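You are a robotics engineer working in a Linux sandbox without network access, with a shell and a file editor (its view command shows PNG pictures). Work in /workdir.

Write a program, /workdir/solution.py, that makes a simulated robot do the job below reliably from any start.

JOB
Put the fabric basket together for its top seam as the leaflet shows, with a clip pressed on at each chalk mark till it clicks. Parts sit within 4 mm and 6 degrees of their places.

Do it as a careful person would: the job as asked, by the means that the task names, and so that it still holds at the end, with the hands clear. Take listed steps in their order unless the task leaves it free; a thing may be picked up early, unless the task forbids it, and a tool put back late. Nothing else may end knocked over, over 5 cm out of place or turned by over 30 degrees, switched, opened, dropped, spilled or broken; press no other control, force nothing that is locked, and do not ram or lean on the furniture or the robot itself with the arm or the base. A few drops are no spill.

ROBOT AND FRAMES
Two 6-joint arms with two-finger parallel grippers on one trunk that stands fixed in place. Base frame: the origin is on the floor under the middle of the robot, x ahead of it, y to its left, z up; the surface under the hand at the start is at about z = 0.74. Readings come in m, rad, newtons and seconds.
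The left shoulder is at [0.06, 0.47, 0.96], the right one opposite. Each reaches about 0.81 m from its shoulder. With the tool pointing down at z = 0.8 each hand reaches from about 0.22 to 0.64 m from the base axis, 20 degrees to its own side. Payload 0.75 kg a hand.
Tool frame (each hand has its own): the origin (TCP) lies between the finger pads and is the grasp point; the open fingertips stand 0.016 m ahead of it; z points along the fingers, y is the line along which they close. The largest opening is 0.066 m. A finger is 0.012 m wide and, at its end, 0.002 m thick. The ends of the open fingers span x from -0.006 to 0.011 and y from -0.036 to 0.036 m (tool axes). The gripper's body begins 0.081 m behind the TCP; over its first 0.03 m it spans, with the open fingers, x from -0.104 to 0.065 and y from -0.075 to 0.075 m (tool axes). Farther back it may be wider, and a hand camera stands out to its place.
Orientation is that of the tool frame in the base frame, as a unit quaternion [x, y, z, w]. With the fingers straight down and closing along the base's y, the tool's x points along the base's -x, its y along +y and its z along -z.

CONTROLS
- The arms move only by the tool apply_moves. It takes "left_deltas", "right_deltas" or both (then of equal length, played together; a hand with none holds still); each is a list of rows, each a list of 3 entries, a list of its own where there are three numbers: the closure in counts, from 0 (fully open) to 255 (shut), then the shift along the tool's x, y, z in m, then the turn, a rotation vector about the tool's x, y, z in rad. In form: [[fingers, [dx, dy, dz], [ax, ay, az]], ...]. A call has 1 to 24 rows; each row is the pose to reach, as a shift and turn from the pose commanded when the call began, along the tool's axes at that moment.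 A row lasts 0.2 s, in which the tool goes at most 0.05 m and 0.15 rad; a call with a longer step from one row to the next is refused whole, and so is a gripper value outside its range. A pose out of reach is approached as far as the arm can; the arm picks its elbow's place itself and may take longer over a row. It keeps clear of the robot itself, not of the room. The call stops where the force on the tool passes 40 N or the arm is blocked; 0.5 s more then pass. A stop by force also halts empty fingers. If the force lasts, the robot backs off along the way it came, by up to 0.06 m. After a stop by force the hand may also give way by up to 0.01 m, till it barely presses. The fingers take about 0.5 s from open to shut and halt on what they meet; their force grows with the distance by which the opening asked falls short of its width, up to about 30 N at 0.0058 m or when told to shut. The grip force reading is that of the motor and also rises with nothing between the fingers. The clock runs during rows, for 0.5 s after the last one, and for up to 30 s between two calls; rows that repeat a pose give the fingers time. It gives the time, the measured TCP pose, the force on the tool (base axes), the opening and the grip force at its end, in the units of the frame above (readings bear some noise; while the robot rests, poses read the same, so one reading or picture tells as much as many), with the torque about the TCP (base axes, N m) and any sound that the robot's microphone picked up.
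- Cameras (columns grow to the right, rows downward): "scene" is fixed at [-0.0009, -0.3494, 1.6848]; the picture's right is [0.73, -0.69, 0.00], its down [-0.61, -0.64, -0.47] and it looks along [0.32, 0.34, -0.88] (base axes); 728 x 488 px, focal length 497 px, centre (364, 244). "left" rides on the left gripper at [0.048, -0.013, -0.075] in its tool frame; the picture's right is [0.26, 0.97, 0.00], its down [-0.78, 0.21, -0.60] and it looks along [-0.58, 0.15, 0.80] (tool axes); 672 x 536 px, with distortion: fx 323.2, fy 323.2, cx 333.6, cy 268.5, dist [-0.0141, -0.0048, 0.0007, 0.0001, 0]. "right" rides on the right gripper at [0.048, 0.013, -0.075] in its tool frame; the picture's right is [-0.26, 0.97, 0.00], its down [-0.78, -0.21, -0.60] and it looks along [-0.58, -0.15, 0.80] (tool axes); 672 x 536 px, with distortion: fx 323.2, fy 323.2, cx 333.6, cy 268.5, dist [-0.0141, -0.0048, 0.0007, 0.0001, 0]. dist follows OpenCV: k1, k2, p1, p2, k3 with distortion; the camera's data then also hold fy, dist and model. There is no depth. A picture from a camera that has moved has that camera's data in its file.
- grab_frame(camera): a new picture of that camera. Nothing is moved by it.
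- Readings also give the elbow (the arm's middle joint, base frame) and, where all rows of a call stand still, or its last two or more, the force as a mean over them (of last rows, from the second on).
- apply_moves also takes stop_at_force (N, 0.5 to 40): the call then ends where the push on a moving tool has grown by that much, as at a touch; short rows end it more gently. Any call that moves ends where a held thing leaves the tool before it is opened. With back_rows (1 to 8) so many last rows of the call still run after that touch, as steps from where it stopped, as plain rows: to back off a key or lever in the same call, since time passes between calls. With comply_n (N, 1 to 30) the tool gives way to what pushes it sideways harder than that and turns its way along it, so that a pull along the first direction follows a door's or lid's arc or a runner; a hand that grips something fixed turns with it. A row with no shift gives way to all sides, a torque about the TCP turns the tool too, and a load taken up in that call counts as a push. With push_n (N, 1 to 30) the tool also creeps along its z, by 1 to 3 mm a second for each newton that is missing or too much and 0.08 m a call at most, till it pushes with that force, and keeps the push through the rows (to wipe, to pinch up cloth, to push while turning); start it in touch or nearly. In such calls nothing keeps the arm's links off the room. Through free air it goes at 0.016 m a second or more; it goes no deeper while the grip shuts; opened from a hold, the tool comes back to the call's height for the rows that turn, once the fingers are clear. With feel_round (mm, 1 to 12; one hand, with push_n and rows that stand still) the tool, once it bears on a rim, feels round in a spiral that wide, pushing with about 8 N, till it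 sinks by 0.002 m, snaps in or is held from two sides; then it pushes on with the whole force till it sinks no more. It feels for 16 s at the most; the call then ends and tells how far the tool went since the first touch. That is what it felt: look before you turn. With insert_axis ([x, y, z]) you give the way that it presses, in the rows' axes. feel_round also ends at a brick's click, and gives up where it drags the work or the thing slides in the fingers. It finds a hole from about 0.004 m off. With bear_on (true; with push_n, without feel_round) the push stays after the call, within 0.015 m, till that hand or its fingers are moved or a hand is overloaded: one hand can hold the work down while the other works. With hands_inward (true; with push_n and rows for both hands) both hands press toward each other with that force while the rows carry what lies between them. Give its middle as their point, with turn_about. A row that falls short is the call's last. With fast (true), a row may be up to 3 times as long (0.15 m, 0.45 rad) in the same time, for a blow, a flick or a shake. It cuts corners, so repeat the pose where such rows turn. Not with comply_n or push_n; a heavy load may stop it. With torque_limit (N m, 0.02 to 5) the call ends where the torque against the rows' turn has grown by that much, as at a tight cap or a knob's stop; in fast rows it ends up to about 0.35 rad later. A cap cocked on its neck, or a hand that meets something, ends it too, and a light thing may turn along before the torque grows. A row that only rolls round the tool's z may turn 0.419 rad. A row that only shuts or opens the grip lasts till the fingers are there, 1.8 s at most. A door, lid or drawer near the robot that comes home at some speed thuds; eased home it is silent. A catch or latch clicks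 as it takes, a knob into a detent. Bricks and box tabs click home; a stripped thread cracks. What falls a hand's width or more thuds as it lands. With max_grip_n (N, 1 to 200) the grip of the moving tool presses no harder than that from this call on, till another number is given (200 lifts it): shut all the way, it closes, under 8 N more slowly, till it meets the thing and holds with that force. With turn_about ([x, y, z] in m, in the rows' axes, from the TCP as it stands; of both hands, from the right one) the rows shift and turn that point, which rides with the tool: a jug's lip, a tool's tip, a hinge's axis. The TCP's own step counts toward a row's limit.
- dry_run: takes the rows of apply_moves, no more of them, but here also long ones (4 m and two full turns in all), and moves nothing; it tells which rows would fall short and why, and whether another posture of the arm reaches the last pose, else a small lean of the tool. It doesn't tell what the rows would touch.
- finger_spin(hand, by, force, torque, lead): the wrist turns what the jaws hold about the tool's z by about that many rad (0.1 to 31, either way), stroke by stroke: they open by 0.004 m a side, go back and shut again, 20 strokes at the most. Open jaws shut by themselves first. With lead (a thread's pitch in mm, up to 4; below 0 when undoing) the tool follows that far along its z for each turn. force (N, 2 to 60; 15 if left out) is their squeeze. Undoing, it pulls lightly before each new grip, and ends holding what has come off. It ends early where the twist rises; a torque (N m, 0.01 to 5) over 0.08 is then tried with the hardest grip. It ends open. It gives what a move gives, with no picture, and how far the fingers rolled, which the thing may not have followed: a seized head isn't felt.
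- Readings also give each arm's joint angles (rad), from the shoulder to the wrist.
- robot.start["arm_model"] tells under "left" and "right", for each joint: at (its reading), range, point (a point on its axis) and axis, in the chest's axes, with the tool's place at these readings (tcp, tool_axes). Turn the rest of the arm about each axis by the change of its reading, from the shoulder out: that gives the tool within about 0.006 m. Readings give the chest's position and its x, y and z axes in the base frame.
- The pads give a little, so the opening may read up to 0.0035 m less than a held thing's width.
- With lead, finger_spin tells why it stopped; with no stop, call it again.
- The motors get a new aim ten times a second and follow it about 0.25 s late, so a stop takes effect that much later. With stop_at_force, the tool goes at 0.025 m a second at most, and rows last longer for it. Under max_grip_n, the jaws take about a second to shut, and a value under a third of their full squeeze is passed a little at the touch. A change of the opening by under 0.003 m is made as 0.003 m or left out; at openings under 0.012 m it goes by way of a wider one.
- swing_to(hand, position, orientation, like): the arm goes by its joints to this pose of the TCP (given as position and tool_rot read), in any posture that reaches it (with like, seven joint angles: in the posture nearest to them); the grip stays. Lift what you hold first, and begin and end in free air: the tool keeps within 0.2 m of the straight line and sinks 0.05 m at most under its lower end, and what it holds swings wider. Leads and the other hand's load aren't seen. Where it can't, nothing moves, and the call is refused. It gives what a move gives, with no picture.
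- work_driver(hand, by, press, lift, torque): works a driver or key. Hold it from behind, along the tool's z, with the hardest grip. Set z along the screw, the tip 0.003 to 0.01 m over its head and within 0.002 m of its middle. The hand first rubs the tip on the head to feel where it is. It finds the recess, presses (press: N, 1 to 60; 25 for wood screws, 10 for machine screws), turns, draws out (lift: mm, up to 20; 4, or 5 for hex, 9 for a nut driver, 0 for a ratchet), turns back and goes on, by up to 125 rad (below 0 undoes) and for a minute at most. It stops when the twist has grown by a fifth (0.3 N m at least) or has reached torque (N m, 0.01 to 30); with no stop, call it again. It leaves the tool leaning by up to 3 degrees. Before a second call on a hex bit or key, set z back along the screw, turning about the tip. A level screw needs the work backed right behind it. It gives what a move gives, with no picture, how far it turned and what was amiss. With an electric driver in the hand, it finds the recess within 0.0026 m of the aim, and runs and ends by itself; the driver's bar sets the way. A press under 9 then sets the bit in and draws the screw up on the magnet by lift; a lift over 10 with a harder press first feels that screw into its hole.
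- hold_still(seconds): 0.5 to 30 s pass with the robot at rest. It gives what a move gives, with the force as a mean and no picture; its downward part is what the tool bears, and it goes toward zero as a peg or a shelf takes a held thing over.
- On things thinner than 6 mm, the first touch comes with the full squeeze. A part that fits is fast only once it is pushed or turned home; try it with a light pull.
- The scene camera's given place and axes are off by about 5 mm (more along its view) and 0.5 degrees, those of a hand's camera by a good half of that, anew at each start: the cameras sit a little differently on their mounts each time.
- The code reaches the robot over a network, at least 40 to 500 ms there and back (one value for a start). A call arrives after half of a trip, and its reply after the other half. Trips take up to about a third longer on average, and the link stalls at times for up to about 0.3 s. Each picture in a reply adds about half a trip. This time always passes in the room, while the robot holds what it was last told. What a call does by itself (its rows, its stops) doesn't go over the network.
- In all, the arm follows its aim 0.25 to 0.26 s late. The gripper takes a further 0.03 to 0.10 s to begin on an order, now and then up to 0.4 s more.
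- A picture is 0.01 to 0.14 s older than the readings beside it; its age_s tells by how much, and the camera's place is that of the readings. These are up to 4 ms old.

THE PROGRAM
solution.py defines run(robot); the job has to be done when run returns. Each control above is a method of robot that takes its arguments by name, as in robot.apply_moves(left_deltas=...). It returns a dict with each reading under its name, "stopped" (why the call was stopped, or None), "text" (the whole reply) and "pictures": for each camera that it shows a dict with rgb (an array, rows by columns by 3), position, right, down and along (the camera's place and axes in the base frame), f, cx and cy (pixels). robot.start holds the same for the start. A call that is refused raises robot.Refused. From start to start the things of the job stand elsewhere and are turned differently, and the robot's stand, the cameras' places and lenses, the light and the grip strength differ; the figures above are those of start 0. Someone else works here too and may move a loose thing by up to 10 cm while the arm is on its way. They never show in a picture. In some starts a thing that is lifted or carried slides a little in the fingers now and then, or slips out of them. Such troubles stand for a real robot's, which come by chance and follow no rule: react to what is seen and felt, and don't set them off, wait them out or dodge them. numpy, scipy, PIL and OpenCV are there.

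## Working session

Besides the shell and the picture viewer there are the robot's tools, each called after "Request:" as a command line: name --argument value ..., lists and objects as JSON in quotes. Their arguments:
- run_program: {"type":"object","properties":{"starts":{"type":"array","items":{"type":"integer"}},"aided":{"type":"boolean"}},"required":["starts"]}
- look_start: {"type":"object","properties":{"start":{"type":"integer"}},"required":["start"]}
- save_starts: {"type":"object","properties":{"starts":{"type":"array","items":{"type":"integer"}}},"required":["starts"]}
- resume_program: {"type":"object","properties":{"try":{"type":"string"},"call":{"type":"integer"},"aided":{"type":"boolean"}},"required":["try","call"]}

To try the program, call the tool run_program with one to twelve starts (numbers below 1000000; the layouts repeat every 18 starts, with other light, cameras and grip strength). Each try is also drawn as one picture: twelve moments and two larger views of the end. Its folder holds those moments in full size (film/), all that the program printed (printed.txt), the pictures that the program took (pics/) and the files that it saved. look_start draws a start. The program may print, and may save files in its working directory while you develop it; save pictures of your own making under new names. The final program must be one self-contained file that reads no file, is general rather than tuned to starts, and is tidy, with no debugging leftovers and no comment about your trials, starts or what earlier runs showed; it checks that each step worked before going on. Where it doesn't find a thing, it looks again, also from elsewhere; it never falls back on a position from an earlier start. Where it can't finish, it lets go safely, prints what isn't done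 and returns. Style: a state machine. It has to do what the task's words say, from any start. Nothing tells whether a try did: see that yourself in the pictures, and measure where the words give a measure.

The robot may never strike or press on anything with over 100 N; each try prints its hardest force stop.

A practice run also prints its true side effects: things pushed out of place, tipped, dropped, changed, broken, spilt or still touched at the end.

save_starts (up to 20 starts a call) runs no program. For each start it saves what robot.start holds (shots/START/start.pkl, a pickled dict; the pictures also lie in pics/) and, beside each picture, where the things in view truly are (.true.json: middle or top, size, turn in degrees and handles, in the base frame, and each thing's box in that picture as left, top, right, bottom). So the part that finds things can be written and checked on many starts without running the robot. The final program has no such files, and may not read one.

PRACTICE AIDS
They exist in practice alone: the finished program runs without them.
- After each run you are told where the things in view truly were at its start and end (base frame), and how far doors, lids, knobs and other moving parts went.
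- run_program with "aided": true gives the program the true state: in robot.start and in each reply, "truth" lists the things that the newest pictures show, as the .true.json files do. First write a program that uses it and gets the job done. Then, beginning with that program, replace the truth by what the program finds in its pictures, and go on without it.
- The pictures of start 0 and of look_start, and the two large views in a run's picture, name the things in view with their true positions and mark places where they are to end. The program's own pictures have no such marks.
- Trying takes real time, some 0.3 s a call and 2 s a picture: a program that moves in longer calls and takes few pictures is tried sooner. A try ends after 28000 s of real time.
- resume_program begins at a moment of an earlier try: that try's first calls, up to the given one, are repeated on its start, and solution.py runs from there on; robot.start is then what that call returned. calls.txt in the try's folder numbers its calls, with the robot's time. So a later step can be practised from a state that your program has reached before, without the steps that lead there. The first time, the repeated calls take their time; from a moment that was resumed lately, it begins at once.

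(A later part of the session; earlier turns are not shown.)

```bash
cd /workdir && cat src/e_arm.py src/a_geom.py
```

```text
# ---------------------------------------------------------------- the arms

SHOULDER = {'left': np.array([0.06, 0.47, 0.96]), 'right': np.array([0.06, -0.47, 0.96])}
FLANGE = np.array([[0, 0, 1], [0, 1, 0], [-1, 0, 0.0]])
UPPER, ELBOW_OFFSET, FOREARM, HAND = 0.3, 0.0596, 0.3, 0.1997
LIMITS = np.array([[-2.9, 2.9], [-1.7, 1.15], [0.55, 3.0], [-2.0, 2.0], [0.3, 2.12], [-2.96, 2.96]])
STICKING = np.array([0.0026, 0.0102, 0.0078, 0.004, 0.0037, 0.003])  # rad that an aim must lead a joint to move it
STIFFNESS = np.array([300, 300, 300, 100, 100, 100])  # N m / rad
OPEN = 0.066


def joints_for(side, pose):
    """The six joint angles for a tool pose; a pose too far away gives a stretched elbow."""
    w = pose.p - HAND * pose.R[:, 2] - SHOULDER[side]
    swing, r = np.arctan2(w[1], w[0]), np.hypot(w[0], w[1])
    link, kink = np.hypot(ELBOW_OFFSET, UPPER), np.arctan2(ELBOW_OFFSET, UPPER)
    bend = np.arccos(np.clip((w @ w - link ** 2 - FOREARM ** 2) / (2 * link * FOREARM), -1, 1))
    lift = np.arctan2(r, w[2]) - np.arctan2(FOREARM * np.sin(bend), link + FOREARM * np.cos(bend)) - kink
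    M = (rz(swing) @ ry(lift + bend + kink - np.pi / 2)).T @ pose.R @ FLANGE.T
    return np.array([swing, lift, bend + kink, np.arctan2(M[1, 0], -M[2, 0]),
                     np.arccos(np.clip(M[0, 0], -1, 1)), np.arctan2(M[0, 1], M[0, 2])])


def pose_at(side, q):
    upper, fore = rz(q[0]) @ ry(q[1]), rz(q[0]) @ ry(q[1] + q[2] - np.pi / 2)
    R = fore @ rx(q[3]) @ ry(q[4]) @ rx(q[5]) @ FLANGE
    return Pose(SHOULDER[side] + upper @ [ELBOW_OFFSET, 0, UPPER] + FOREARM * fore[:, 0] + HAND * R[:, 2], R)


class Setback(Exception):
    """A step didn't work out."""


class Blocked(Setback):
    """A move was out of reach or was stopped on its way."""


class Astray(Setback):
    """The basket isn't seen where it stood."""


class Arm:
    """One arm. Poses are true ones: the joints' offsets are learned from what its camera sees."""

    def __init__(self, robot, side, scene):
        self.robot, self.side, self.scene = robot, side, scene
        self.offset = np.zeros(6)
        self.mount = camera_mount(side)
        self.mounts, self.sightings = [], []
        self.grip, self.gentle, self.load, self.held, self.heard = 0, False, None, None, ''
        self.take(robot.start)
        self.restart()
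        self.balance = white_balance(robot.start['pictures'][side], side)
        self.learn_mount(robot.start['pictures'][side])

    def call(self, control, **arguments):
        try:
            return getattr(self.robot, control)(**arguments)
        except self.robot.Refused as refusal:
            self.want = self.aim - self.bias
            raise Blocked(str(refusal)) from refusal

    def take(self, reply):
        read = Pose(reply[self.side + '_position'], Rotation.from_quat(reply[self.side + '_tool_rot']).as_matrix())
        self.q = joints_for(self.side, read)
        self.gap = reply[self.side + '_finger_gap']
        self.force = np.array(reply[self.side + '_wrist_force'])
        self.heard += str(reply.get('heard') or '')

    def restart(self):
        """Takes the measured joints as the commanded ones."""
        self.want, self.aim = self.q.copy(), self.q.copy()
        self.way, self.bias, self.biases = np.zeros(6), np.zeros(6), []

    @property
    def now(self):
        return pose_at(self.side, self.q + self.offset)

    @property
    def goal(self):
        return pose_at(self.side, self.want + self.offset)

    def joints(self, pose):
        return joints_for(self.side, pose) - self.offset

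    def leeway(self, *poses):
        """How far (rad) the joints stay inside their working range at the poses; negative out of reach."""
        q = np.array([self.joints(pose) for pose in poses])
        return min((q - LIMITS[:, 0]).min(), (LIMITS[:, 1] - q).min())

    def room(self, pose, obstacles):
        """The room to spare around the hand, the elbow and the load, which may droop."""
        q = self.joints(pose)
        carried = pose.inv()(SHOULDER[self.side] + rz(q[0]) @ ry(q[1]) @ [0, 0, UPPER] + 0.035 * np.vstack([np.eye(3), -np.eye(3)]))
        if self.load:
            load = self.held(self.load.P[::len(self.load.P) // 150 + 1])
            carried = np.vstack([carried, load - 0.2 * np.outer(np.linalg.norm(load, axis=1), pose.R[2])])
        return clearance(pose, round(self.gap, 3), obstacles, carried)

    # ------------------------------------------------------------ moving

    def aims_for(self, path):
        """The aims that make the joints follow a path: each leads its joint by the friction's share."""
        aims = []
        for q in path:
            self.way = np.clip(self.way + (q - self.want) / 0.001, -1, 1)
            self.want = q
            aims.append(q + self.bias + STICKING * self.way)
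        return aims

    def send(self, aims, **options):
        """Plays joint aims, one a row; steps that are too long for a row are split."""
        path, last = [], self.aim
        for q in aims:
            far, angle = pose_at(self.side, last).apart(pose_at(self.side, q))
            n = int(max(far / 0.045, angle / 0.135, np.abs(q - last).max() / 0.2)) + 1
            path += [last + (q - last) * (i + 1) / n for i in range(n)]
            last = q
        for first in range(0, len(path), 24):
            part = path[first:first + 24]
            back = pose_at(self.side, self.aim).inv()
            steps = [back * pose_at(self.side, q) for q in part]
            rows = [[self.grip, s.p.tolist(), turn_of(s.R).tolist()] for s in steps]
            reply = self.call('apply_moves', **{self.side + '_deltas': rows}, **options)
            self.take(reply)
            DEV.setdefault('moves', []).append((DEV['robot'].n, self.side, np.array([self.aim] + part), self.q, self.force, self.grip, self.want))  #D
            self.aim = part[-1]
            if reply['stopped']:
                self.restart()
                raise Blocked(reply['stopped'])
            if 'out of reach' in reply['text'] or np.abs(self.q - self.aim).max() > 0.1:
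                self.reset_aim()
                raise Blocked('the arm has fallen short')

    def reset_aim(self):
        """After a row that fell short, the commanded pose is unknown: a short swing upward sets it anew."""
        self.restart()
        q = self.joints(self.raised(self.goal, self.goal.p[2] + 0.02))
        pose = pose_at(self.side, q)
        self.take(self.call('swing_to', hand=self.side, position=pose.p.tolist(), like=np.insert(q, 2, 0).tolist(),
                            orientation=Rotation.from_matrix(pose.R).as_quat().tolist()))
        self.want = self.aim = q

    def straight(self, start, pose, step):
        if self.leeway(pose) < min(-0.05, self.leeway(start)):
            raise Blocked('out of reach')
        far, angle = start.apart(pose)
        n = int(max(far, 0.25 * angle) / step) + 1
        return [self.joints(start.toward(pose, (i + 1) / n)) for i in range(n)]

    def line(self, *poses, step=0.02, **options):
        """Straight moves through the poses, with at most `step` metres a row."""
        path = sum((self.straight(a, b, step) for a, b in zip((self.goal,) + poses, poses)), [])
        self.send(self.aims_for(path), **options)

    def raised(self, pose, height):
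        """The pose at a height or above it, drawn toward the shoulder where reach demands it."""
        high = pose.shifted(0, 0, max(0, height - pose.p[2]))
        inward = unit((SHOULDER[self.side] - pose.p) * [1, 1, 0])
        need = min(0, self.leeway(pose))
        return max((high.shifted(inward * d) for d in np.arange(0, 0.2, 0.005)), key=lambda p: min(need, self.leeway(p)))

    def rise(self, by, step=0.008):
        self.line(self.raised(self.goal, self.goal.p[2] + by), step=step)

    def travel(self, pose, step=0.035):
        """Up to the lowest height that is free, across by the joints and down again."""
        start, obstacles = self.goal, self.scene.obstacles(self)
        for height in np.arange(min(start.p[2], pose.p[2]), 1.07, 0.015):
            ends = self.raised(start, height), self.raised(pose, height)
            a, b = self.joints(ends[0]), self.joints(ends[1])
            n = int(max(ends[0].apart(ends[1])[0], 0.27 * np.abs(a - b).max()) / step) + 1
            across = [a + (b - a) * i / n for i in range(n + 1)]
            if all(self.room(pose_at(self.side, q + self.offset), obstacles) > 0.015 for q in across):
                break
        up, down = self.straight(start, ends[0], step), self.straight(ends[1], pose, step)
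        aims = self.aims_for(up)
        if self.biases:
            self.bias = min(self.biases, key=lambda known: np.abs(known[0] - down[-1]) @ [2, 2, 2, 1, 1, 0.3])[1]
        self.send(aims + self.aims_for(across[1:] + down))

    def arrive(self, pose, point=(0, 0, 0), within=0.001, weights=np.diag([1, 1, 0.6]), rise=0.02, tries=3):
        """Comes down onto a pose by a short stroke, which friction lets repeat well, till `point` is on its place."""
        q, top = self.joints(pose), self.raised(pose, pose.p[2] + rise)
        onward = np.where(self.joints(pose.shifted(0, 0, -0.01)) - q > -0.0005, 1, -1)
        run_up = onward * np.array([0.005, 0.003, 0.005, 0.008, 0.006, 0.012])
        stroke = [self.joints(top.toward(pose, s)) - (1 - s) * run_up for s in (0, 0.25, 0.5, 0.7, 0.87, 1)]
        for _ in range(tries):
            self.send(self.aims_for(self.straight(self.goal, top, 0.02)[:-1] + stroke[:1] + stroke))
            now = self.now
            miss, twist = pose(point) - now(point), turn_of(pose.R @ now.R.T)
            log('      stroke', (weights @ miss) * 1000, twist * 1000)  #D
            if np.linalg.norm(weights @ miss) < within and np.linalg.norm(twist) < 0.009:
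                break
            twist *= ramp(np.linalg.norm(twist), 0.002, 0.008)
            self.bias = self.bias + 0.9 * (self.joints(pose.turned(turn(twist), pose(point)).shifted(miss)) - q)
        self.biases = [(q, self.bias)] + self.biases[:40]
        if np.linalg.norm(miss) > 0.006:
            self.bias, self.biases = np.zeros(6), []
            raise Blocked('something is in the way')

    def sink(self, *poses, step=0.002, **options):
        """Goes down through the poses; a setback if the load stays behind."""
        self.line(*poses, step=step, **options)
        log('      sink', (self.now.p - self.goal.p) * 1000, turn_of(self.now.R @ self.goal.R.T) * 1000, self.force)  #D
        if self.now.apart(self.goal)[0] > 0.003 and self.force[2] > 5.5:
            raise Blocked('it does not go in')

    def press(self, *newtons):
        """Pushes straight down with one force after the other, a row each."""
        drop = np.array([self.goal.p[2] - pose_at(self.side, self.want + self.offset + 1e-4 * e).p[2] for e in np.eye(6)])
        rest, = self.aims_for([self.want])
        self.send([rest + force * drop / 1e-4 / STIFFNESS for force in newtons])

    def fingers(self, gap):
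        grip = int(round(255 * (1 - gap / OPEN)))
        if gap > 0:
            self.load = self.held = None
        if grip != self.grip:
            self.grip = grip
            self.send([self.aim] * 2, **({'max_grip_n': 200} if self.gentle else {}))
            self.gentle = False

    def squeeze(self, newtons):
        """Limits the grip's force till the fingers move next."""
        self.gentle = True
        self.send([self.aim] * 2, max_grip_n=newtons)

    @property
    def holding(self):
        return self.load is not None and self.gap > 0.0006

    # ------------------------------------------------------------ looking

    def look(self):
        picture = self.call('grab_frame', camera=self.side)['pictures'][self.side]
        if self.gap > 0.064 and len(self.mounts) < 7:
            self.learn_mount(picture)
        shot = Shot(picture, self.now * self.mount, self.balance)
        shot.q = self.q
        hide_fingers(shot, self.now, self.gap)
        return shot

    def learn_mount(self, picture):
        mount, share = find_mount(picture, self.side, self.gap)
        if share > 0.5:
            nominal = camera_mount(self.side).R
            self.mounts.append(np.r_[mount.p, turn_of(mount.R @ nominal.T)])
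            x = np.median(self.mounts, 0)
            self.mount = Pose(x[:3], turn(x[3:]) @ nominal)

    def learn(self, shot, pose, level, height, name):
        """Refits the joints' offsets to all sightings of upright things, which stood still under one name."""
        seen = shot.camera.inv() * pose * Pose([0, 0, height])
        self.sightings.append((name, level + height, shot.q, seen))

        def misses(offset):
            groups = {}
            for key, z, q, seen in self.sightings:
                groups.setdefault(key, []).append((pose_at(self.side, q + offset) * self.mount * seen, z))
            out = [offset / 0.025]
            for group in groups.values():
                v = np.array([np.r_[T.p - [0, 0, z], T.R[:2, 2], wrap(T.yaw - group[0][0].yaw, np.pi)] for T, z in group])
                out.append(((v - np.median(v, 0) * [1, 1, 0, 0, 0, 1]) / [0.001, 0.001, 0.001, 0.007, 0.007, 0.004]).ravel())
            return np.concatenate(out)

        self.offset = least_squares(misses, self.offset, loss='soft_l1', x_scale=0.01, max_nfev=15).x
        shot.camera = pose_at(self.side, shot.q + self.offset) * self.mount
        return shot.camera * seen * Pose([0, 0, -height])

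    def view(self, point, distance, yaw, slant):
        """The tool pose that shows a point in the free part of the picture, looking along yaw, slant from upright."""
        R = rz(yaw) @ ry(rad(25) - slant) @ DOWN
        sight = unit(self.mount.R @ [0, -0.2, 1])
        return Pose(point - R @ (self.mount.p + distance * sight), R)

    def look_at(self, point, distance, swing=0.0, slant=25):
        """Looks at a point, swung (degrees) from the direction that the shoulder sees it in, as far as there is room."""
        outward, obstacles = np.arctan2(*(point - SHOULDER[self.side])[1::-1]), self.scene.obstacles(self)
        changes = [(a, b, c) for a in range(-180, 180, 20) for b in range(-25, 40, 5) for c in (1, 1.25, 1.6)]
        for a, b, c in sorted(changes, key=lambda x: np.hypot(x[0] / 2, x[1]) + 45 * (x[2] - 1)):
            pose = self.view(point, distance * c, outward + rad(swing + a), rad(slant + b))
            if self.leeway(pose, pose.shifted(0, 0, 0.02)) > 0.08 and self.room(pose, obstacles) > 0.018:
                self.travel(pose)
                return self.look()
        raise Blocked('there is no place to look from')
from contextlib import suppress
from functools import lru_cache
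from itertools import product

import numpy as np
import cv2
from scipy.optimize import least_squares
from scipy.spatial.transform import Rotation

rad = np.radians
DOWN = np.diag([-1.0, 1.0, -1.0])
UP = np.array([0.0, 0.0, 1.0])


# ---------------------------------------------------------------- geometry

def turn(vector):
    return cv2.Rodrigues(np.asarray(vector, float))[0]


def turn_of(R):
    return Rotation.from_matrix(R).as_rotvec()


def rx(a):
    return turn([a, 0, 0])


def ry(a):
    return turn([0, a, 0])


def rz(a):
    return turn([0, 0, a])


def unit(v):
    return v / (np.linalg.norm(v, axis=-1, keepdims=True) + 1e-12)


def wrap(a, period=2 * np.pi):
    return (a + period / 2) % period - period / 2


class Pose:
    """A rigid placement: position p and rotation R."""

    def __init__(self, p=(0, 0, 0), R=None):
        self.p = np.array(p, float)
        self.R = np.eye(3) if R is None else np.array(R, float)

    def __mul__(self, other):
        return Pose(self.p + self.R @ other.p, self.R @ other.R)

    def __call__(self, points):
        return np.asarray(points, float) @ self.R.T + self.p

    def inv(self):
        return Pose(-self.R.T @ self.p, self.R.T)

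    def shifted(self, *d):
        return Pose(self.p + np.ravel(d), self.R)

    def turned(self, R, about):
        """Turned by R, given in the outer axes, about an outer point."""
        return Pose(about + R @ (self.p - about), R @ self.R)

    def toward(self, other, share):
        return Pose(self.p + share * (other.p - self.p),
                    self.R @ turn(share * turn_of(self.R.T @ other.R)))

    def apart(self, other):
        return np.linalg.norm(self.p - other.p), np.linalg.norm(turn_of(self.R.T @ other.R))

    @property
    def yaw(self):
        return np.arctan2(self.R[1, 0], self.R[0, 0])

    @property
    def tilt(self):
        return np.arccos(np.clip(self.R[2, 2], -1, 1))


def flat(x, y, z, yaw=0.0):
    return Pose([x, y, z], rz(yaw))
```

```bash
cd /workdir && cat src/b_vision.py
```

```text
# ---------------------------------------------------------------- pictures

def ramp(x, low, high):
    return np.clip((x - low) / (high - low), 0, 1)


class Shot:
    """A picture with its camera model and soft colour classes."""

    def __init__(self, picture, camera=None, balance=(1, 1, 1)):
        self.rgb = picture['rgb'] * np.array(balance, np.float32)
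        self.h, self.w = self.rgb.shape[:2]
        u, _, v = np.linalg.svd(np.column_stack([picture[k] for k in ('right', 'down', 'along')]))
        self.read = Pose(picture['position'], u @ v)
        self.camera = camera or self.read
        self.f = np.array([picture['f'], picture.get('fy', picture['f'])])
        self.c = np.array([picture['cx'], picture['cy']]) - 0.5
        self.dist = np.array(picture.get('dist', np.zeros(5)), float)
        self.free = np.ones((self.h, self.w), np.float32)
        self.maps = {}

    def distort(self, x):
        k1, k2, p1, p2, k3 = self.dist
        a, b = x[..., 0], x[..., 1]
        r2 = np.minimum(a * a + b * b, 4.0)
        k = 1 + r2 * (k1 + r2 * (k2 + r2 * k3))
        return np.stack([a * k + 2 * p1 * a * b + p2 * (r2 + 2 * a * a),
                         b * k + p1 * (r2 + 2 * b * b) + 2 * p2 * a * b], -1)

    def project(self, points):
        x = (points - self.camera.p) @ self.camera.R
        return self.distort(x[..., :2] / np.maximum(x[..., 2:], 1e-3)) * self.f + self.c

    def rays(self, pixels):
        seen = (np.asarray(pixels, float) - self.c) / self.f
        x = seen.copy()
        for _ in range(4):
            x += seen - self.distort(x)
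        return unit(np.concatenate([x, np.ones_like(x[..., :1])], -1) @ self.camera.R.T)

    def on_level(self, pixels, z):
        d = self.rays(pixels)
        return self.camera.p + d * (z - self.camera.p[2]) / np.minimum(d[..., 2:], -1e-3)

    def sample(self, image, pixels):
        at = np.asarray(pixels, np.float32)
        rows = at.reshape(-1, at.shape[-2] if at.ndim > 2 else 1, 2)
        got = cv2.remap(image, rows, None, cv2.INTER_LINEAR, borderMode=cv2.BORDER_CONSTANT)
        return got.reshape(at.shape[:-1] + image.shape[2:])

    def uncovered(self, things):
        """The part of the picture that neither the fingers nor some things hide."""
        free = self.free.copy()
        for model, pose in things:
            for at in np.clip(self.project(pose(model.corners)), -2000, 2000):
                cv2.fillConvexPoly(free, cv2.convexHull(np.round(at).astype(np.int32)), 0)
        return free

    def colour(self, name):
        if name not in self.maps:
            r, g, b = cv2.split(cv2.GaussianBlur(self.rgb, (0, 0), 0.7))
            top = np.maximum(np.maximum(r, g), b) + 8
            if name == 'red':
                m = ramp((r - g) / top, 0.16, 0.3) * ramp((g - b) / np.maximum(r - b, 1), 0.5, 0.3)
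            elif name == 'deep red':
                m = self.colour('red') * ramp((r - g) / top, 0.15, 0.45)
            elif name == 'lit red':
                m = (r - g) / 100
            elif name == 'pink':
                m = ramp((r + b - 2 * g) / top, -0.02, 0.2)
            elif name == 'green':
                m = ramp((g - r) / top, 0.02, 0.2) * ramp((g - b) / top, 0.06, 0.17)
            elif name == 'stripes':
                level = np.log(r + 15)
                slope = np.hypot(cv2.Sobel(level, -1, 1, 0), cv2.Sobel(level, -1, 0, 1))
                busy = cv2.medianBlur(np.clip(400 * slope, 0, 255).astype(np.uint8), 11)
                m = ramp(busy, 32.0, 70.0) * ramp(cv2.GaussianBlur((r - b) / top, (0, 0), 2), 0.27, 0.17)
            elif name == 'felt':
                m = ramp((r - b) / top, 0.2, 0.05) * ramp(g / np.percentile(g[self.free > 0], 70), 0.85, 0.65)
            elif name == 'cool':
                m = ramp((r - g) / top, 0.4, 0.0)
            elif name == 'warm':
                m = ramp((r - b) / top, 0.0, 0.4)
            elif name == 'grey':
                m = ramp((top - 8 - np.minimum(np.minimum(r, g), b)) / top, 0.35, 0.12)
            elif name == 'light':
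                m = np.log(g + 12) / 1.2
            self.maps[name] = m.astype(np.float32)
        return self.maps[name]


CORNERS = np.array([[x, y, z] for x in (-0.5, 0.5) for y in (-0.5, 0.5) for z in (0, 1)])
BOX_EDGES = np.array([(a, b) for a in range(8) for b in range(a) if a ^ b in (1, 2, 4)])


class Model:
    """A rigid thing made of blocks (given in mm), with the outline samples that a camera may see of it."""

    def __init__(self, spacing=4.0):
        self.spacing = spacing
        self.blocks, self.rows = [], []

    def block(self, low, high, kind, rounding=0.0, outline='xyz', margin=0.0, spacing=None, place=Pose()):
        low, high, r = np.minimum(low, high), np.maximum(low, high), rounding
        self.blocks.append((place((low + high) / 2) / 1000, (high - low) / 2000, place.R, kind))
        for axis in ['xyz'.index(a) for a in outline]:
            i, j = (axis + 1) % 3, (axis + 2) % 3
            for si in (-1, 1):
                for sj in (-1, 1):
                    a = np.zeros(3)
                    a[i] = high[i] - r if si > 0 else low[i] + r
                    a[j] = high[j] - r if sj > 0 else low[j] + r
                    b = a.copy()
                    a[axis], b[axis] = low[axis] + r + margin, high[axis] - r - margin
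                    self.edge(place(a), place(b), si * place.R[:, i], sj * place.R[:, j], r, kind, spacing)
        return self

    def edge(self, a, b, n1, n2, r, kind, spacing=None):
        """An edge between faces with the normals n1 and n2, rounded with radius r about a-b."""
        a, b = np.array(a, float), np.array(b, float)
        n = max(1, int(round(np.linalg.norm(b - a) / (spacing or self.spacing))))
        for s in (np.arange(n) + 0.5) / n:
            self.rows.append(((a + s * (b - a)) / 1000, unit(b - a), n1, n2, r / 1000, kind))

    def done(self):
        self.P, self.T, self.N1, self.N2, self.r, self.of = (np.array(c) for c in zip(*self.rows))
        self.middle, self.half, self.axes, self.kind = (np.array(c) for c in zip(*self.blocks))
        self.corners = self.middle[:, None] + ((2 * CORNERS - [0, 0, 1]) * self.half[:, None]) @ self.axes.transpose(0, 2, 1)
        self.bounds = np.array([self.corners.min((0, 1)), self.corners.max((0, 1))])
        return self

    def hit(self, origin, d):
        """Distance to, and kind of, the first block along each ray."""
        start = np.einsum('bi,bij->bj', origin - self.middle, self.axes)
        way = (d @ self.axes).transpose(1, 0, 2)
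        inv = 1 / np.where(np.abs(way) < 1e-9, 1e-9, way)
        t1, t2 = (-self.half - start) * inv, (self.half - start) * inv
        near, far = np.minimum(t1, t2).max(2), np.maximum(t1, t2).min(2)
        near = np.where((near < far) & (near > 0), near, np.inf)
        first = near.argmin(1)
        depth = near[np.arange(len(d)), first]
        return depth, np.where(np.isfinite(depth), self.kind[first], '')

    def depth_in(self, points):
        """How deep each point lies in the model; outside, minus its distance."""
        d = np.abs(((points[None] - self.middle[:, None]) @ self.axes)) - self.half[:, None]
        return -(np.linalg.norm(np.maximum(d, 0), axis=2) + np.minimum(d.max(2), 0)).min(0)


# What tells the inner side of an outline from its outer side: a colour class and its sign.
CONTRAST = {('red', ''): ('red', 1), ('red', 'cloth'): ('cool', -1), ('red', 'gap'): ('light', 1),
            ('chalk', 'red'): ('cool', 1), ('chalk', 'rim'): ('cool', 1), ('rim', ''): ('lit red', 1),
            ('cloth', ''): (None, 0), ('cloth', 'red'): ('cool', 1),
            ('cloth', 'gap'): ('light', 1), ('tab', 'red'): ('cool', 1), ('green', ''): ('green', 1),
            ('card', ''): (None, 0), ('card', 'red'): ('cool', 1), ('card', 'wood'): ('warm', -1),
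            ('card', 'gap'): ('light', 1), ('card', 'felt'): ('light', 1),
            ('strap', ''): ('pink', 1), ('strap', 'red'): (None, 0),
            ('wood', 'felt'): ('warm', 1), ('felt', 'wood'): ('warm', -1)}


def outline(shot, model, pose, others=()):
    """The visible outline samples: model points, picture places, outward normals, contrasts."""
    eye = pose.inv()(shot.camera.p)
    view = unit(model.P - eye)
    rim = (view * model.N1).sum(1) * (view * model.N2).sum(1) < 0
    T, r, of = model.T[rim], model.r[rim], model.of[rim]
    out = unit(np.cross(T, view[rim]))
    out *= np.sign((out * (model.N1 + model.N2)[rim]).sum(1))[:, None]
    P = model.P[rim] + r[:, None] * out
    if len(P) == 0:
        return P, P[:, :2], P[:, :2], []
    at = shot.project(pose(P))
    along = shot.project(pose(P + 0.001 * T)) - at
    normal = unit(along[:, ::-1] * [1, -1])
    normal *= np.sign((normal * (shot.project(pose(P + 0.001 * out)) - at)).sum(1))[:, None]
    depth = np.linalg.norm(P - eye, axis=1)
    keep = (shot.sample(shot.free, at) > 0.99) & (np.linalg.norm(along, axis=1) > 0.05 / depth)
    keep &= (pose(P) - shot.camera.p) @ shot.camera.R[:, 2] > 0.02
    P, of, at, normal, depth, out, r = (x[keep] for x in (P, of, at, normal, depth, out, r))
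    sides = []
    for offset in (-0.0003 + 0 * r, 0.0004 + 0.42 * r + 0.002 * depth):
        rays = unit(pose(P + offset[:, None] * out) - shot.camera.p)
        best, kind = np.full(len(P), np.inf), np.full(len(P), '', 'U8')
        for thing, place in ((model, pose),) + tuple(others):
            t, k = thing.hit(place.inv()(shot.camera.p), rays @ place.R)
            kind, best = np.where(t < best, k, kind), np.minimum(t, best)
        sides.append((best, kind))
    (near, inner), (beside, outer) = sides
    rules = [CONTRAST.get((a, b), CONTRAST.get((a, '')) if a != b else None) for a, b in zip(of, outer)]
    keep = (inner == of) & (near > depth - 0.02) & (beside > depth - 0.004)
    keep &= np.array([x is not None for x in rules], bool)
    return P[keep], at[keep], normal[keep], [x for x, k in zip(rules, keep) if k]


def edge_scores(shot, at, normal, rules, reach):
    """Along each sample's normal, in half pixels: the offsets, how well an edge fits there, and the colours."""
    s = np.arange(-reach - 3, reach + 3.25, 0.5)
    tangent = normal[:, ::-1] * [1, -1]
    lines = [at[:, None] + s[None, :, None] * normal[:, None] + k * tangent[:, None] for k in (-1, 0, 1)]
    rgb = sum(shot.sample(shot.rgb, x) for x in lines) / 3
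    a, b = rgb[:, 5:-7], rgb[:, 7:-5]
    change = np.linalg.norm(b - a, axis=2) / (0.5 * (a + b).max(2) + 25)
    score = np.tanh(4 * change) + 0.3 * np.minimum(change, 1)
    for name in {r[0] for r in rules} - {None}:
        rows = np.array([r[0] == name for r in rules])
        sign = np.array([r[1] for r in rules])[rows, None]
        m = sum(shot.sample(shot.colour(name), x[rows]) for x in lines) / 3
        drop = sign * (m[:, 2:-10] + m[:, 4:-8] - m[:, 8:-4] - m[:, 10:-2]) / 2
        score[rows] = score[rows] * 0.6 * ramp(drop, -0.15, 0.3) + 0.5 * ramp(drop, 0, 0.9)
    return s[6:-6], score * (shot.sample(shot.free, lines[1])[:, 6:-6] > 0.99), rgb


def find_edges(shot, at, normal, rules, reach):
    """For each sample, the offset of the best edge along its normal, and how clear that edge is."""
    s, score, rgb = edge_scores(shot, at, normal, rules, reach)
    best = (score * np.exp(-0.5 * (s / (1.2 * reach)) ** 2)).argmax(1)
    rows = np.arange(len(at))
    clear = score[rows, best] * (best > 0) * (best < len(s) - 1)
    window = rgb[rows[:, None], best[:, None] + np.arange(13)]
    across = unit(window[:, 9:12].mean(1) - window[:, 1:4].mean(1))
    slope = np.maximum((np.diff(window, axis=1) * across[:, None]).sum(2), 0) ** 2 + 1e-6
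    place = (np.arange(12) - 5.5) / 2
    offset = np.zeros(len(at))
    for _ in range(3):
        weight = slope * np.exp(-0.5 * ((place - offset[:, None]) / 1.3) ** 2)
        offset = (weight * place).sum(1) / weight.sum(1)
    return s[best] + offset, clear


def best_shift(s, score, J, middle, spread):
    """The small move that puts the most samples on edges at once, by a narrowing random search."""
    chance = np.random.default_rng(0)
    cover = np.linalg.inv(J.T @ J / len(J) / (0.4 * s[-1]) ** 2 + np.diag(spread ** -2))
    x, rows = np.zeros(6), np.arange(len(J))
    for _ in range(9):
        tries = x + chance.standard_normal((500, 6)) @ np.linalg.cholesky(cover).T
        tries[0] = x
        blur = np.clip(0.35 * np.sqrt(((J @ cover) * J).sum(1).mean()), 0.5, 4)
        wide = cv2.dilate(score, np.ones((1, 2 * int(blur) + 1)))
        soft = np.pad(cv2.GaussianBlur(wide, (0, 1), blur, sigmaY=0.1), ((0, 0), (1, 1)))
        cells = np.clip(np.round(2 * (tries @ J.T - s[0])).astype(int) + 1, 0, len(s) + 1)
        merit = 0.6 * soft[rows, cells].sum(1) - 0.5 * (((tries - middle) / spread) ** 2).sum(1)
        elite = tries[np.argsort(-merit)[:20]]
        x = 0.5 * (elite[0] + elite.mean(0))
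        cover = 0.2 * cover + 0.8 * (elite - x).T @ (elite - x) / len(elite)
    return x


class Fit:
    """A fitted pose, with the share and number of the outline samples that lie on edges."""

    def __init__(self, pose, share=0.0, count=0):
        self.pose, self.share, self.count = pose, share, count

    def merit(self):
        """The samples that lie on edges, less twice those that don't."""
        return self.count * (3 - 2 / self.share) if self.count else -np.inf


def fit_outline(shot, model, pose, spread, reaches=(14, 6), others=(), anchor=None, pivot=(0, 0, 0)):
    """Moves a model until its outline lies on the picture's edges.

    spread: how far it may plausibly lie from the anchor, along (m) and about (rad) its own axes at the pivot.
    reaches: the widths (pixels) of the searches before the fine fit.
    """
    centre, spread = Pose(pivot), np.array(spread, float)
    anchor = (anchor or pose) * centre
    result = Fit(pose)

    def slopes():
        now = shot.project(pose(P))
        ways = list(np.eye(3)) + [np.cross(e, P - centre.p) for e in np.eye(3)]
        off = (pose * centre).inv() * anchor
        return now, np.stack([((shot.project(pose(P + 1e-5 * d)) - now) * normal).sum(1) / 1e-5 for d in ways], 1), \
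            np.r_[off.p, turn_of(off.R)]

    for stage, reach in enumerate(tuple(reaches) + (2.5, 2)):
        P, at, normal, rules = outline(shot, model, pose, others)
        if len(P) < 8:
            return Fit(pose)
        if stage < len(reaches):
            s, score, _ = edge_scores(shot, at, normal, rules, reach)
            x = best_shift(s, score.astype(np.float32), *slopes()[1:], spread)
            pose = pose * centre * Pose(x[:3], turn(x[3:])) * centre.inv()
            continue
        offset, clear = find_edges(shot, at, normal, rules, reach)
        goal = at + offset[:, None] * normal
        trust = ramp(clear, 0.1, 0.5)
        for width in (2.0, 1.3, 0.9, 0.7):
            now, J, middle = slopes()
            miss = ((goal - now) * normal).sum(1)
            weight = trust / (1 + (miss / width) ** 2) ** 2 / (0.5 + width) ** 2
            x = np.linalg.solve(J.T @ (J * weight[:, None]) + np.diag(spread ** -2),
                                J.T @ (weight * miss) + middle / spread ** 2)
            pose = pose * centre * Pose(x[:3], turn(x[3:])) * centre.inv()
        good = (np.abs(miss) < 1.2) & (trust > 0.3)
        result = Fit(pose, good.mean(), int(good.sum()))
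        result.debug = (now, goal, good, P, miss, normal)  #D
    return result


def box_sums(shot, images, size, places, level):
    """Sums of quarter-size images over the silhouettes of an upright box at many places (x, y, yaw), in m2."""
    c = CORNERS * size
    cos, sin = np.cos(places[:, 2:]), np.sin(places[:, 2:])
    corners = np.stack([places[:, :1] + cos * c[:, 0] - sin * c[:, 1], places[:, 1:2] + sin * c[:, 0] + cos * c[:, 1],
                        level + c[:, 2] + 0 * cos], -1)
    depth = (corners - shot.camera.p) @ shot.camera.R[:, 2]
    at = (shot.project(corners) / 4).astype(np.float32)
    h, w = images[0].shape
    top, bottom = np.clip(at[..., 1].min(1), 0, h - 0.01), np.clip(at[..., 1].max(1), 0, h - 0.01)
    rows = top[:, None] + (bottom - top)[:, None] * np.linspace(0.04, 0.96, 12, dtype=np.float32)
    a, b = at[:, BOX_EDGES[:, 0], None], at[:, BOX_EDGES[:, 1], None]
    t = (rows[:, None] - a[..., 1]) / (b[..., 1] - a[..., 1] + 1e-4)
    x, crossed = a[..., 0] + t * (b[..., 0] - a[..., 0]), (t >= 0) & (t <= 1)
    left = np.clip(np.where(crossed, x, w).min(1), 0, w).round().astype(int)
    right = np.maximum(np.clip(np.where(crossed, x, 0).max(1), 0, w).round().astype(int), left)
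    scale = (bottom - top) * (4 * depth.mean(1) / shot.f[0]) ** 2 * (depth.min(1) > 0.03)
    totals = [np.pad(image.cumsum(1), ((0, 0), (1, 0))) for image in images]
    return [(total[rows.astype(int), right] - total[rows.astype(int), left]).mean(1) * scale for total in totals]


def search_box(shots, colour, size, level, around, reach, count=3):
    """The likeliest places of an upright box of some colour, within reach of a point."""
    size, halo = np.array(size), np.array([0.04, 0.04, 0.03])
    images = [[cv2.resize(m, None, fx=0.25, fy=0.25, interpolation=cv2.INTER_AREA)
               for m in (shot.colour(colour) * shot.free, shot.free)] for shot in shots]

    def merit(places):
        total = 0
        for shot, pair in zip(shots, images):
            inside, area = box_sums(shot, pair, size, places, level)
            wide, = box_sums(shot, pair[:1], size + halo, places, level - 0.015)
            total = total + inside - 0.4 * area - 0.5 * (wide - inside)
        return total

    def grid(xs, yaws):
        return np.stack(np.meshgrid(xs, xs, yaws), -1).reshape(-1, 3)

    places = grid(np.arange(-reach, reach + 0.01, 0.025), rad(np.arange(0, 180, 22.5))) + [around[0], around[1], 0]
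    merits, found = merit(places), []
    for _ in range(count):
        best = places[merits.argmax()]
        merits[(np.hypot(*(places - best)[:, :2].T) < 0.06) & (np.abs(wrap(places[:, 2] - best[2], np.pi)) < 0.6)] = -1
        for step in (0.008, 0.003):
            near = best + grid(np.arange(-2, 3) * step, np.arange(-2, 3) * step * 15)
            best = near[merit(near).argmax()]
        found.append(flat(best[0], best[1], level, best[2]))
    return found


class Patch:
    """The part of a picture around a point, as evidence for a green thing: 1 for, -1 against, 0 where it may be hidden."""

    def __init__(self, shot, point, per_mm, others=()):
        self.shot, self.point, self.half = shot, point, int(50 * per_mm)
        self.reach = int(27 * per_mm)
        distance = np.linalg.norm(point - shot.camera.p)
        self.step = shot.f[0] / ((point - shot.camera.p) @ shot.camera.R[:, 2]) / 1000 / per_mm
        self.centre = shot.project(point)
        cells = np.arange(-self.half, self.half + 1)
        at = self.centre + self.step * np.stack(np.meshgrid(cells, cells), -1)
        self.green, seen = shot.sample(shot.colour('green'), at), shot.sample(shot.free, at)
        rays = shot.rays(at[::3, ::3])
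        for model, pose in others:
            depth, _ = model.hit(pose.inv()(shot.camera.p), rays.reshape(-1, 3) @ pose.R)
            level = shot.camera.p[2] + depth * rays[..., 2].ravel()
            hidden = ((depth < distance + 0.004) & (level > point[2] - 0.012)).reshape(rays.shape[:2])
            seen = seen * (1 - cv2.resize(cv2.dilate(hidden.astype(np.float32), np.ones((2, 2))), seen.shape))
        self.evidence = (self.green - (1 - self.green) * seen).astype(np.float32)
        self.area = per_mm ** -2

    def silhouette(self, model, pose, half):
        mask = np.zeros((2 * half + 1,) * 2, np.uint8)
        for at in (self.shot.project(pose(model.corners)) - self.centre) / self.step + half:
            cv2.fillConvexPoly(mask, cv2.convexHull(np.round(8 * at).astype(np.int32)), 1, cv2.LINE_8, 3)
        return mask.astype(np.float32)

    def scores(self, model, poses, shifts, slack):
        """The evidence (mm2) inside the silhouette, for each pose and each shift of it; slack is in cells."""
        at = (self.shot.project(self.point + shifts) - self.centre) / self.step + self.half - self.reach
        sums = (cv2.matchTemplate(self.evidence, self.silhouette(model, pose, self.reach), cv2.TM_CCORR) for pose in poses)
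        return self.area * np.array([self.shot.sample(cv2.dilate(s, np.ones((2 * slack + 1,) * 2)), at) for s in sums])

    def overlap(self, model, pose):
        """The share of the silhouette and of the green just around it on which both agree."""
        mask = self.silhouette(model, pose, self.half)
        near = cv2.dilate(mask, np.ones((self.reach // 3,) * 2))
        both = (mask * self.green).sum()
        return both / ((mask * np.abs(self.evidence)).sum() + ((near - mask) * self.green).sum() + 30 / self.area)


def best_match(patches, model, poses, shifts, slack=0, bonus=0.0):
    """The pose, shifted, whose silhouettes agree best with all patches, and its number."""
    scores = sum(patch.scores(model, poses, shifts, slack) for patch in patches) + bonus
    i, j = np.unravel_index(scores.argmax(), scores.shape)
    return poses[i].shifted(shifts[j]), i


def lattice(reach, step, a=(1, 0, 0), b=(0, 1, 0)):
    s = np.arange(-reach, reach + step / 2, step)
    return (s[:, None, None] * a + s[None, :, None] * b).reshape(-1, 3)
```

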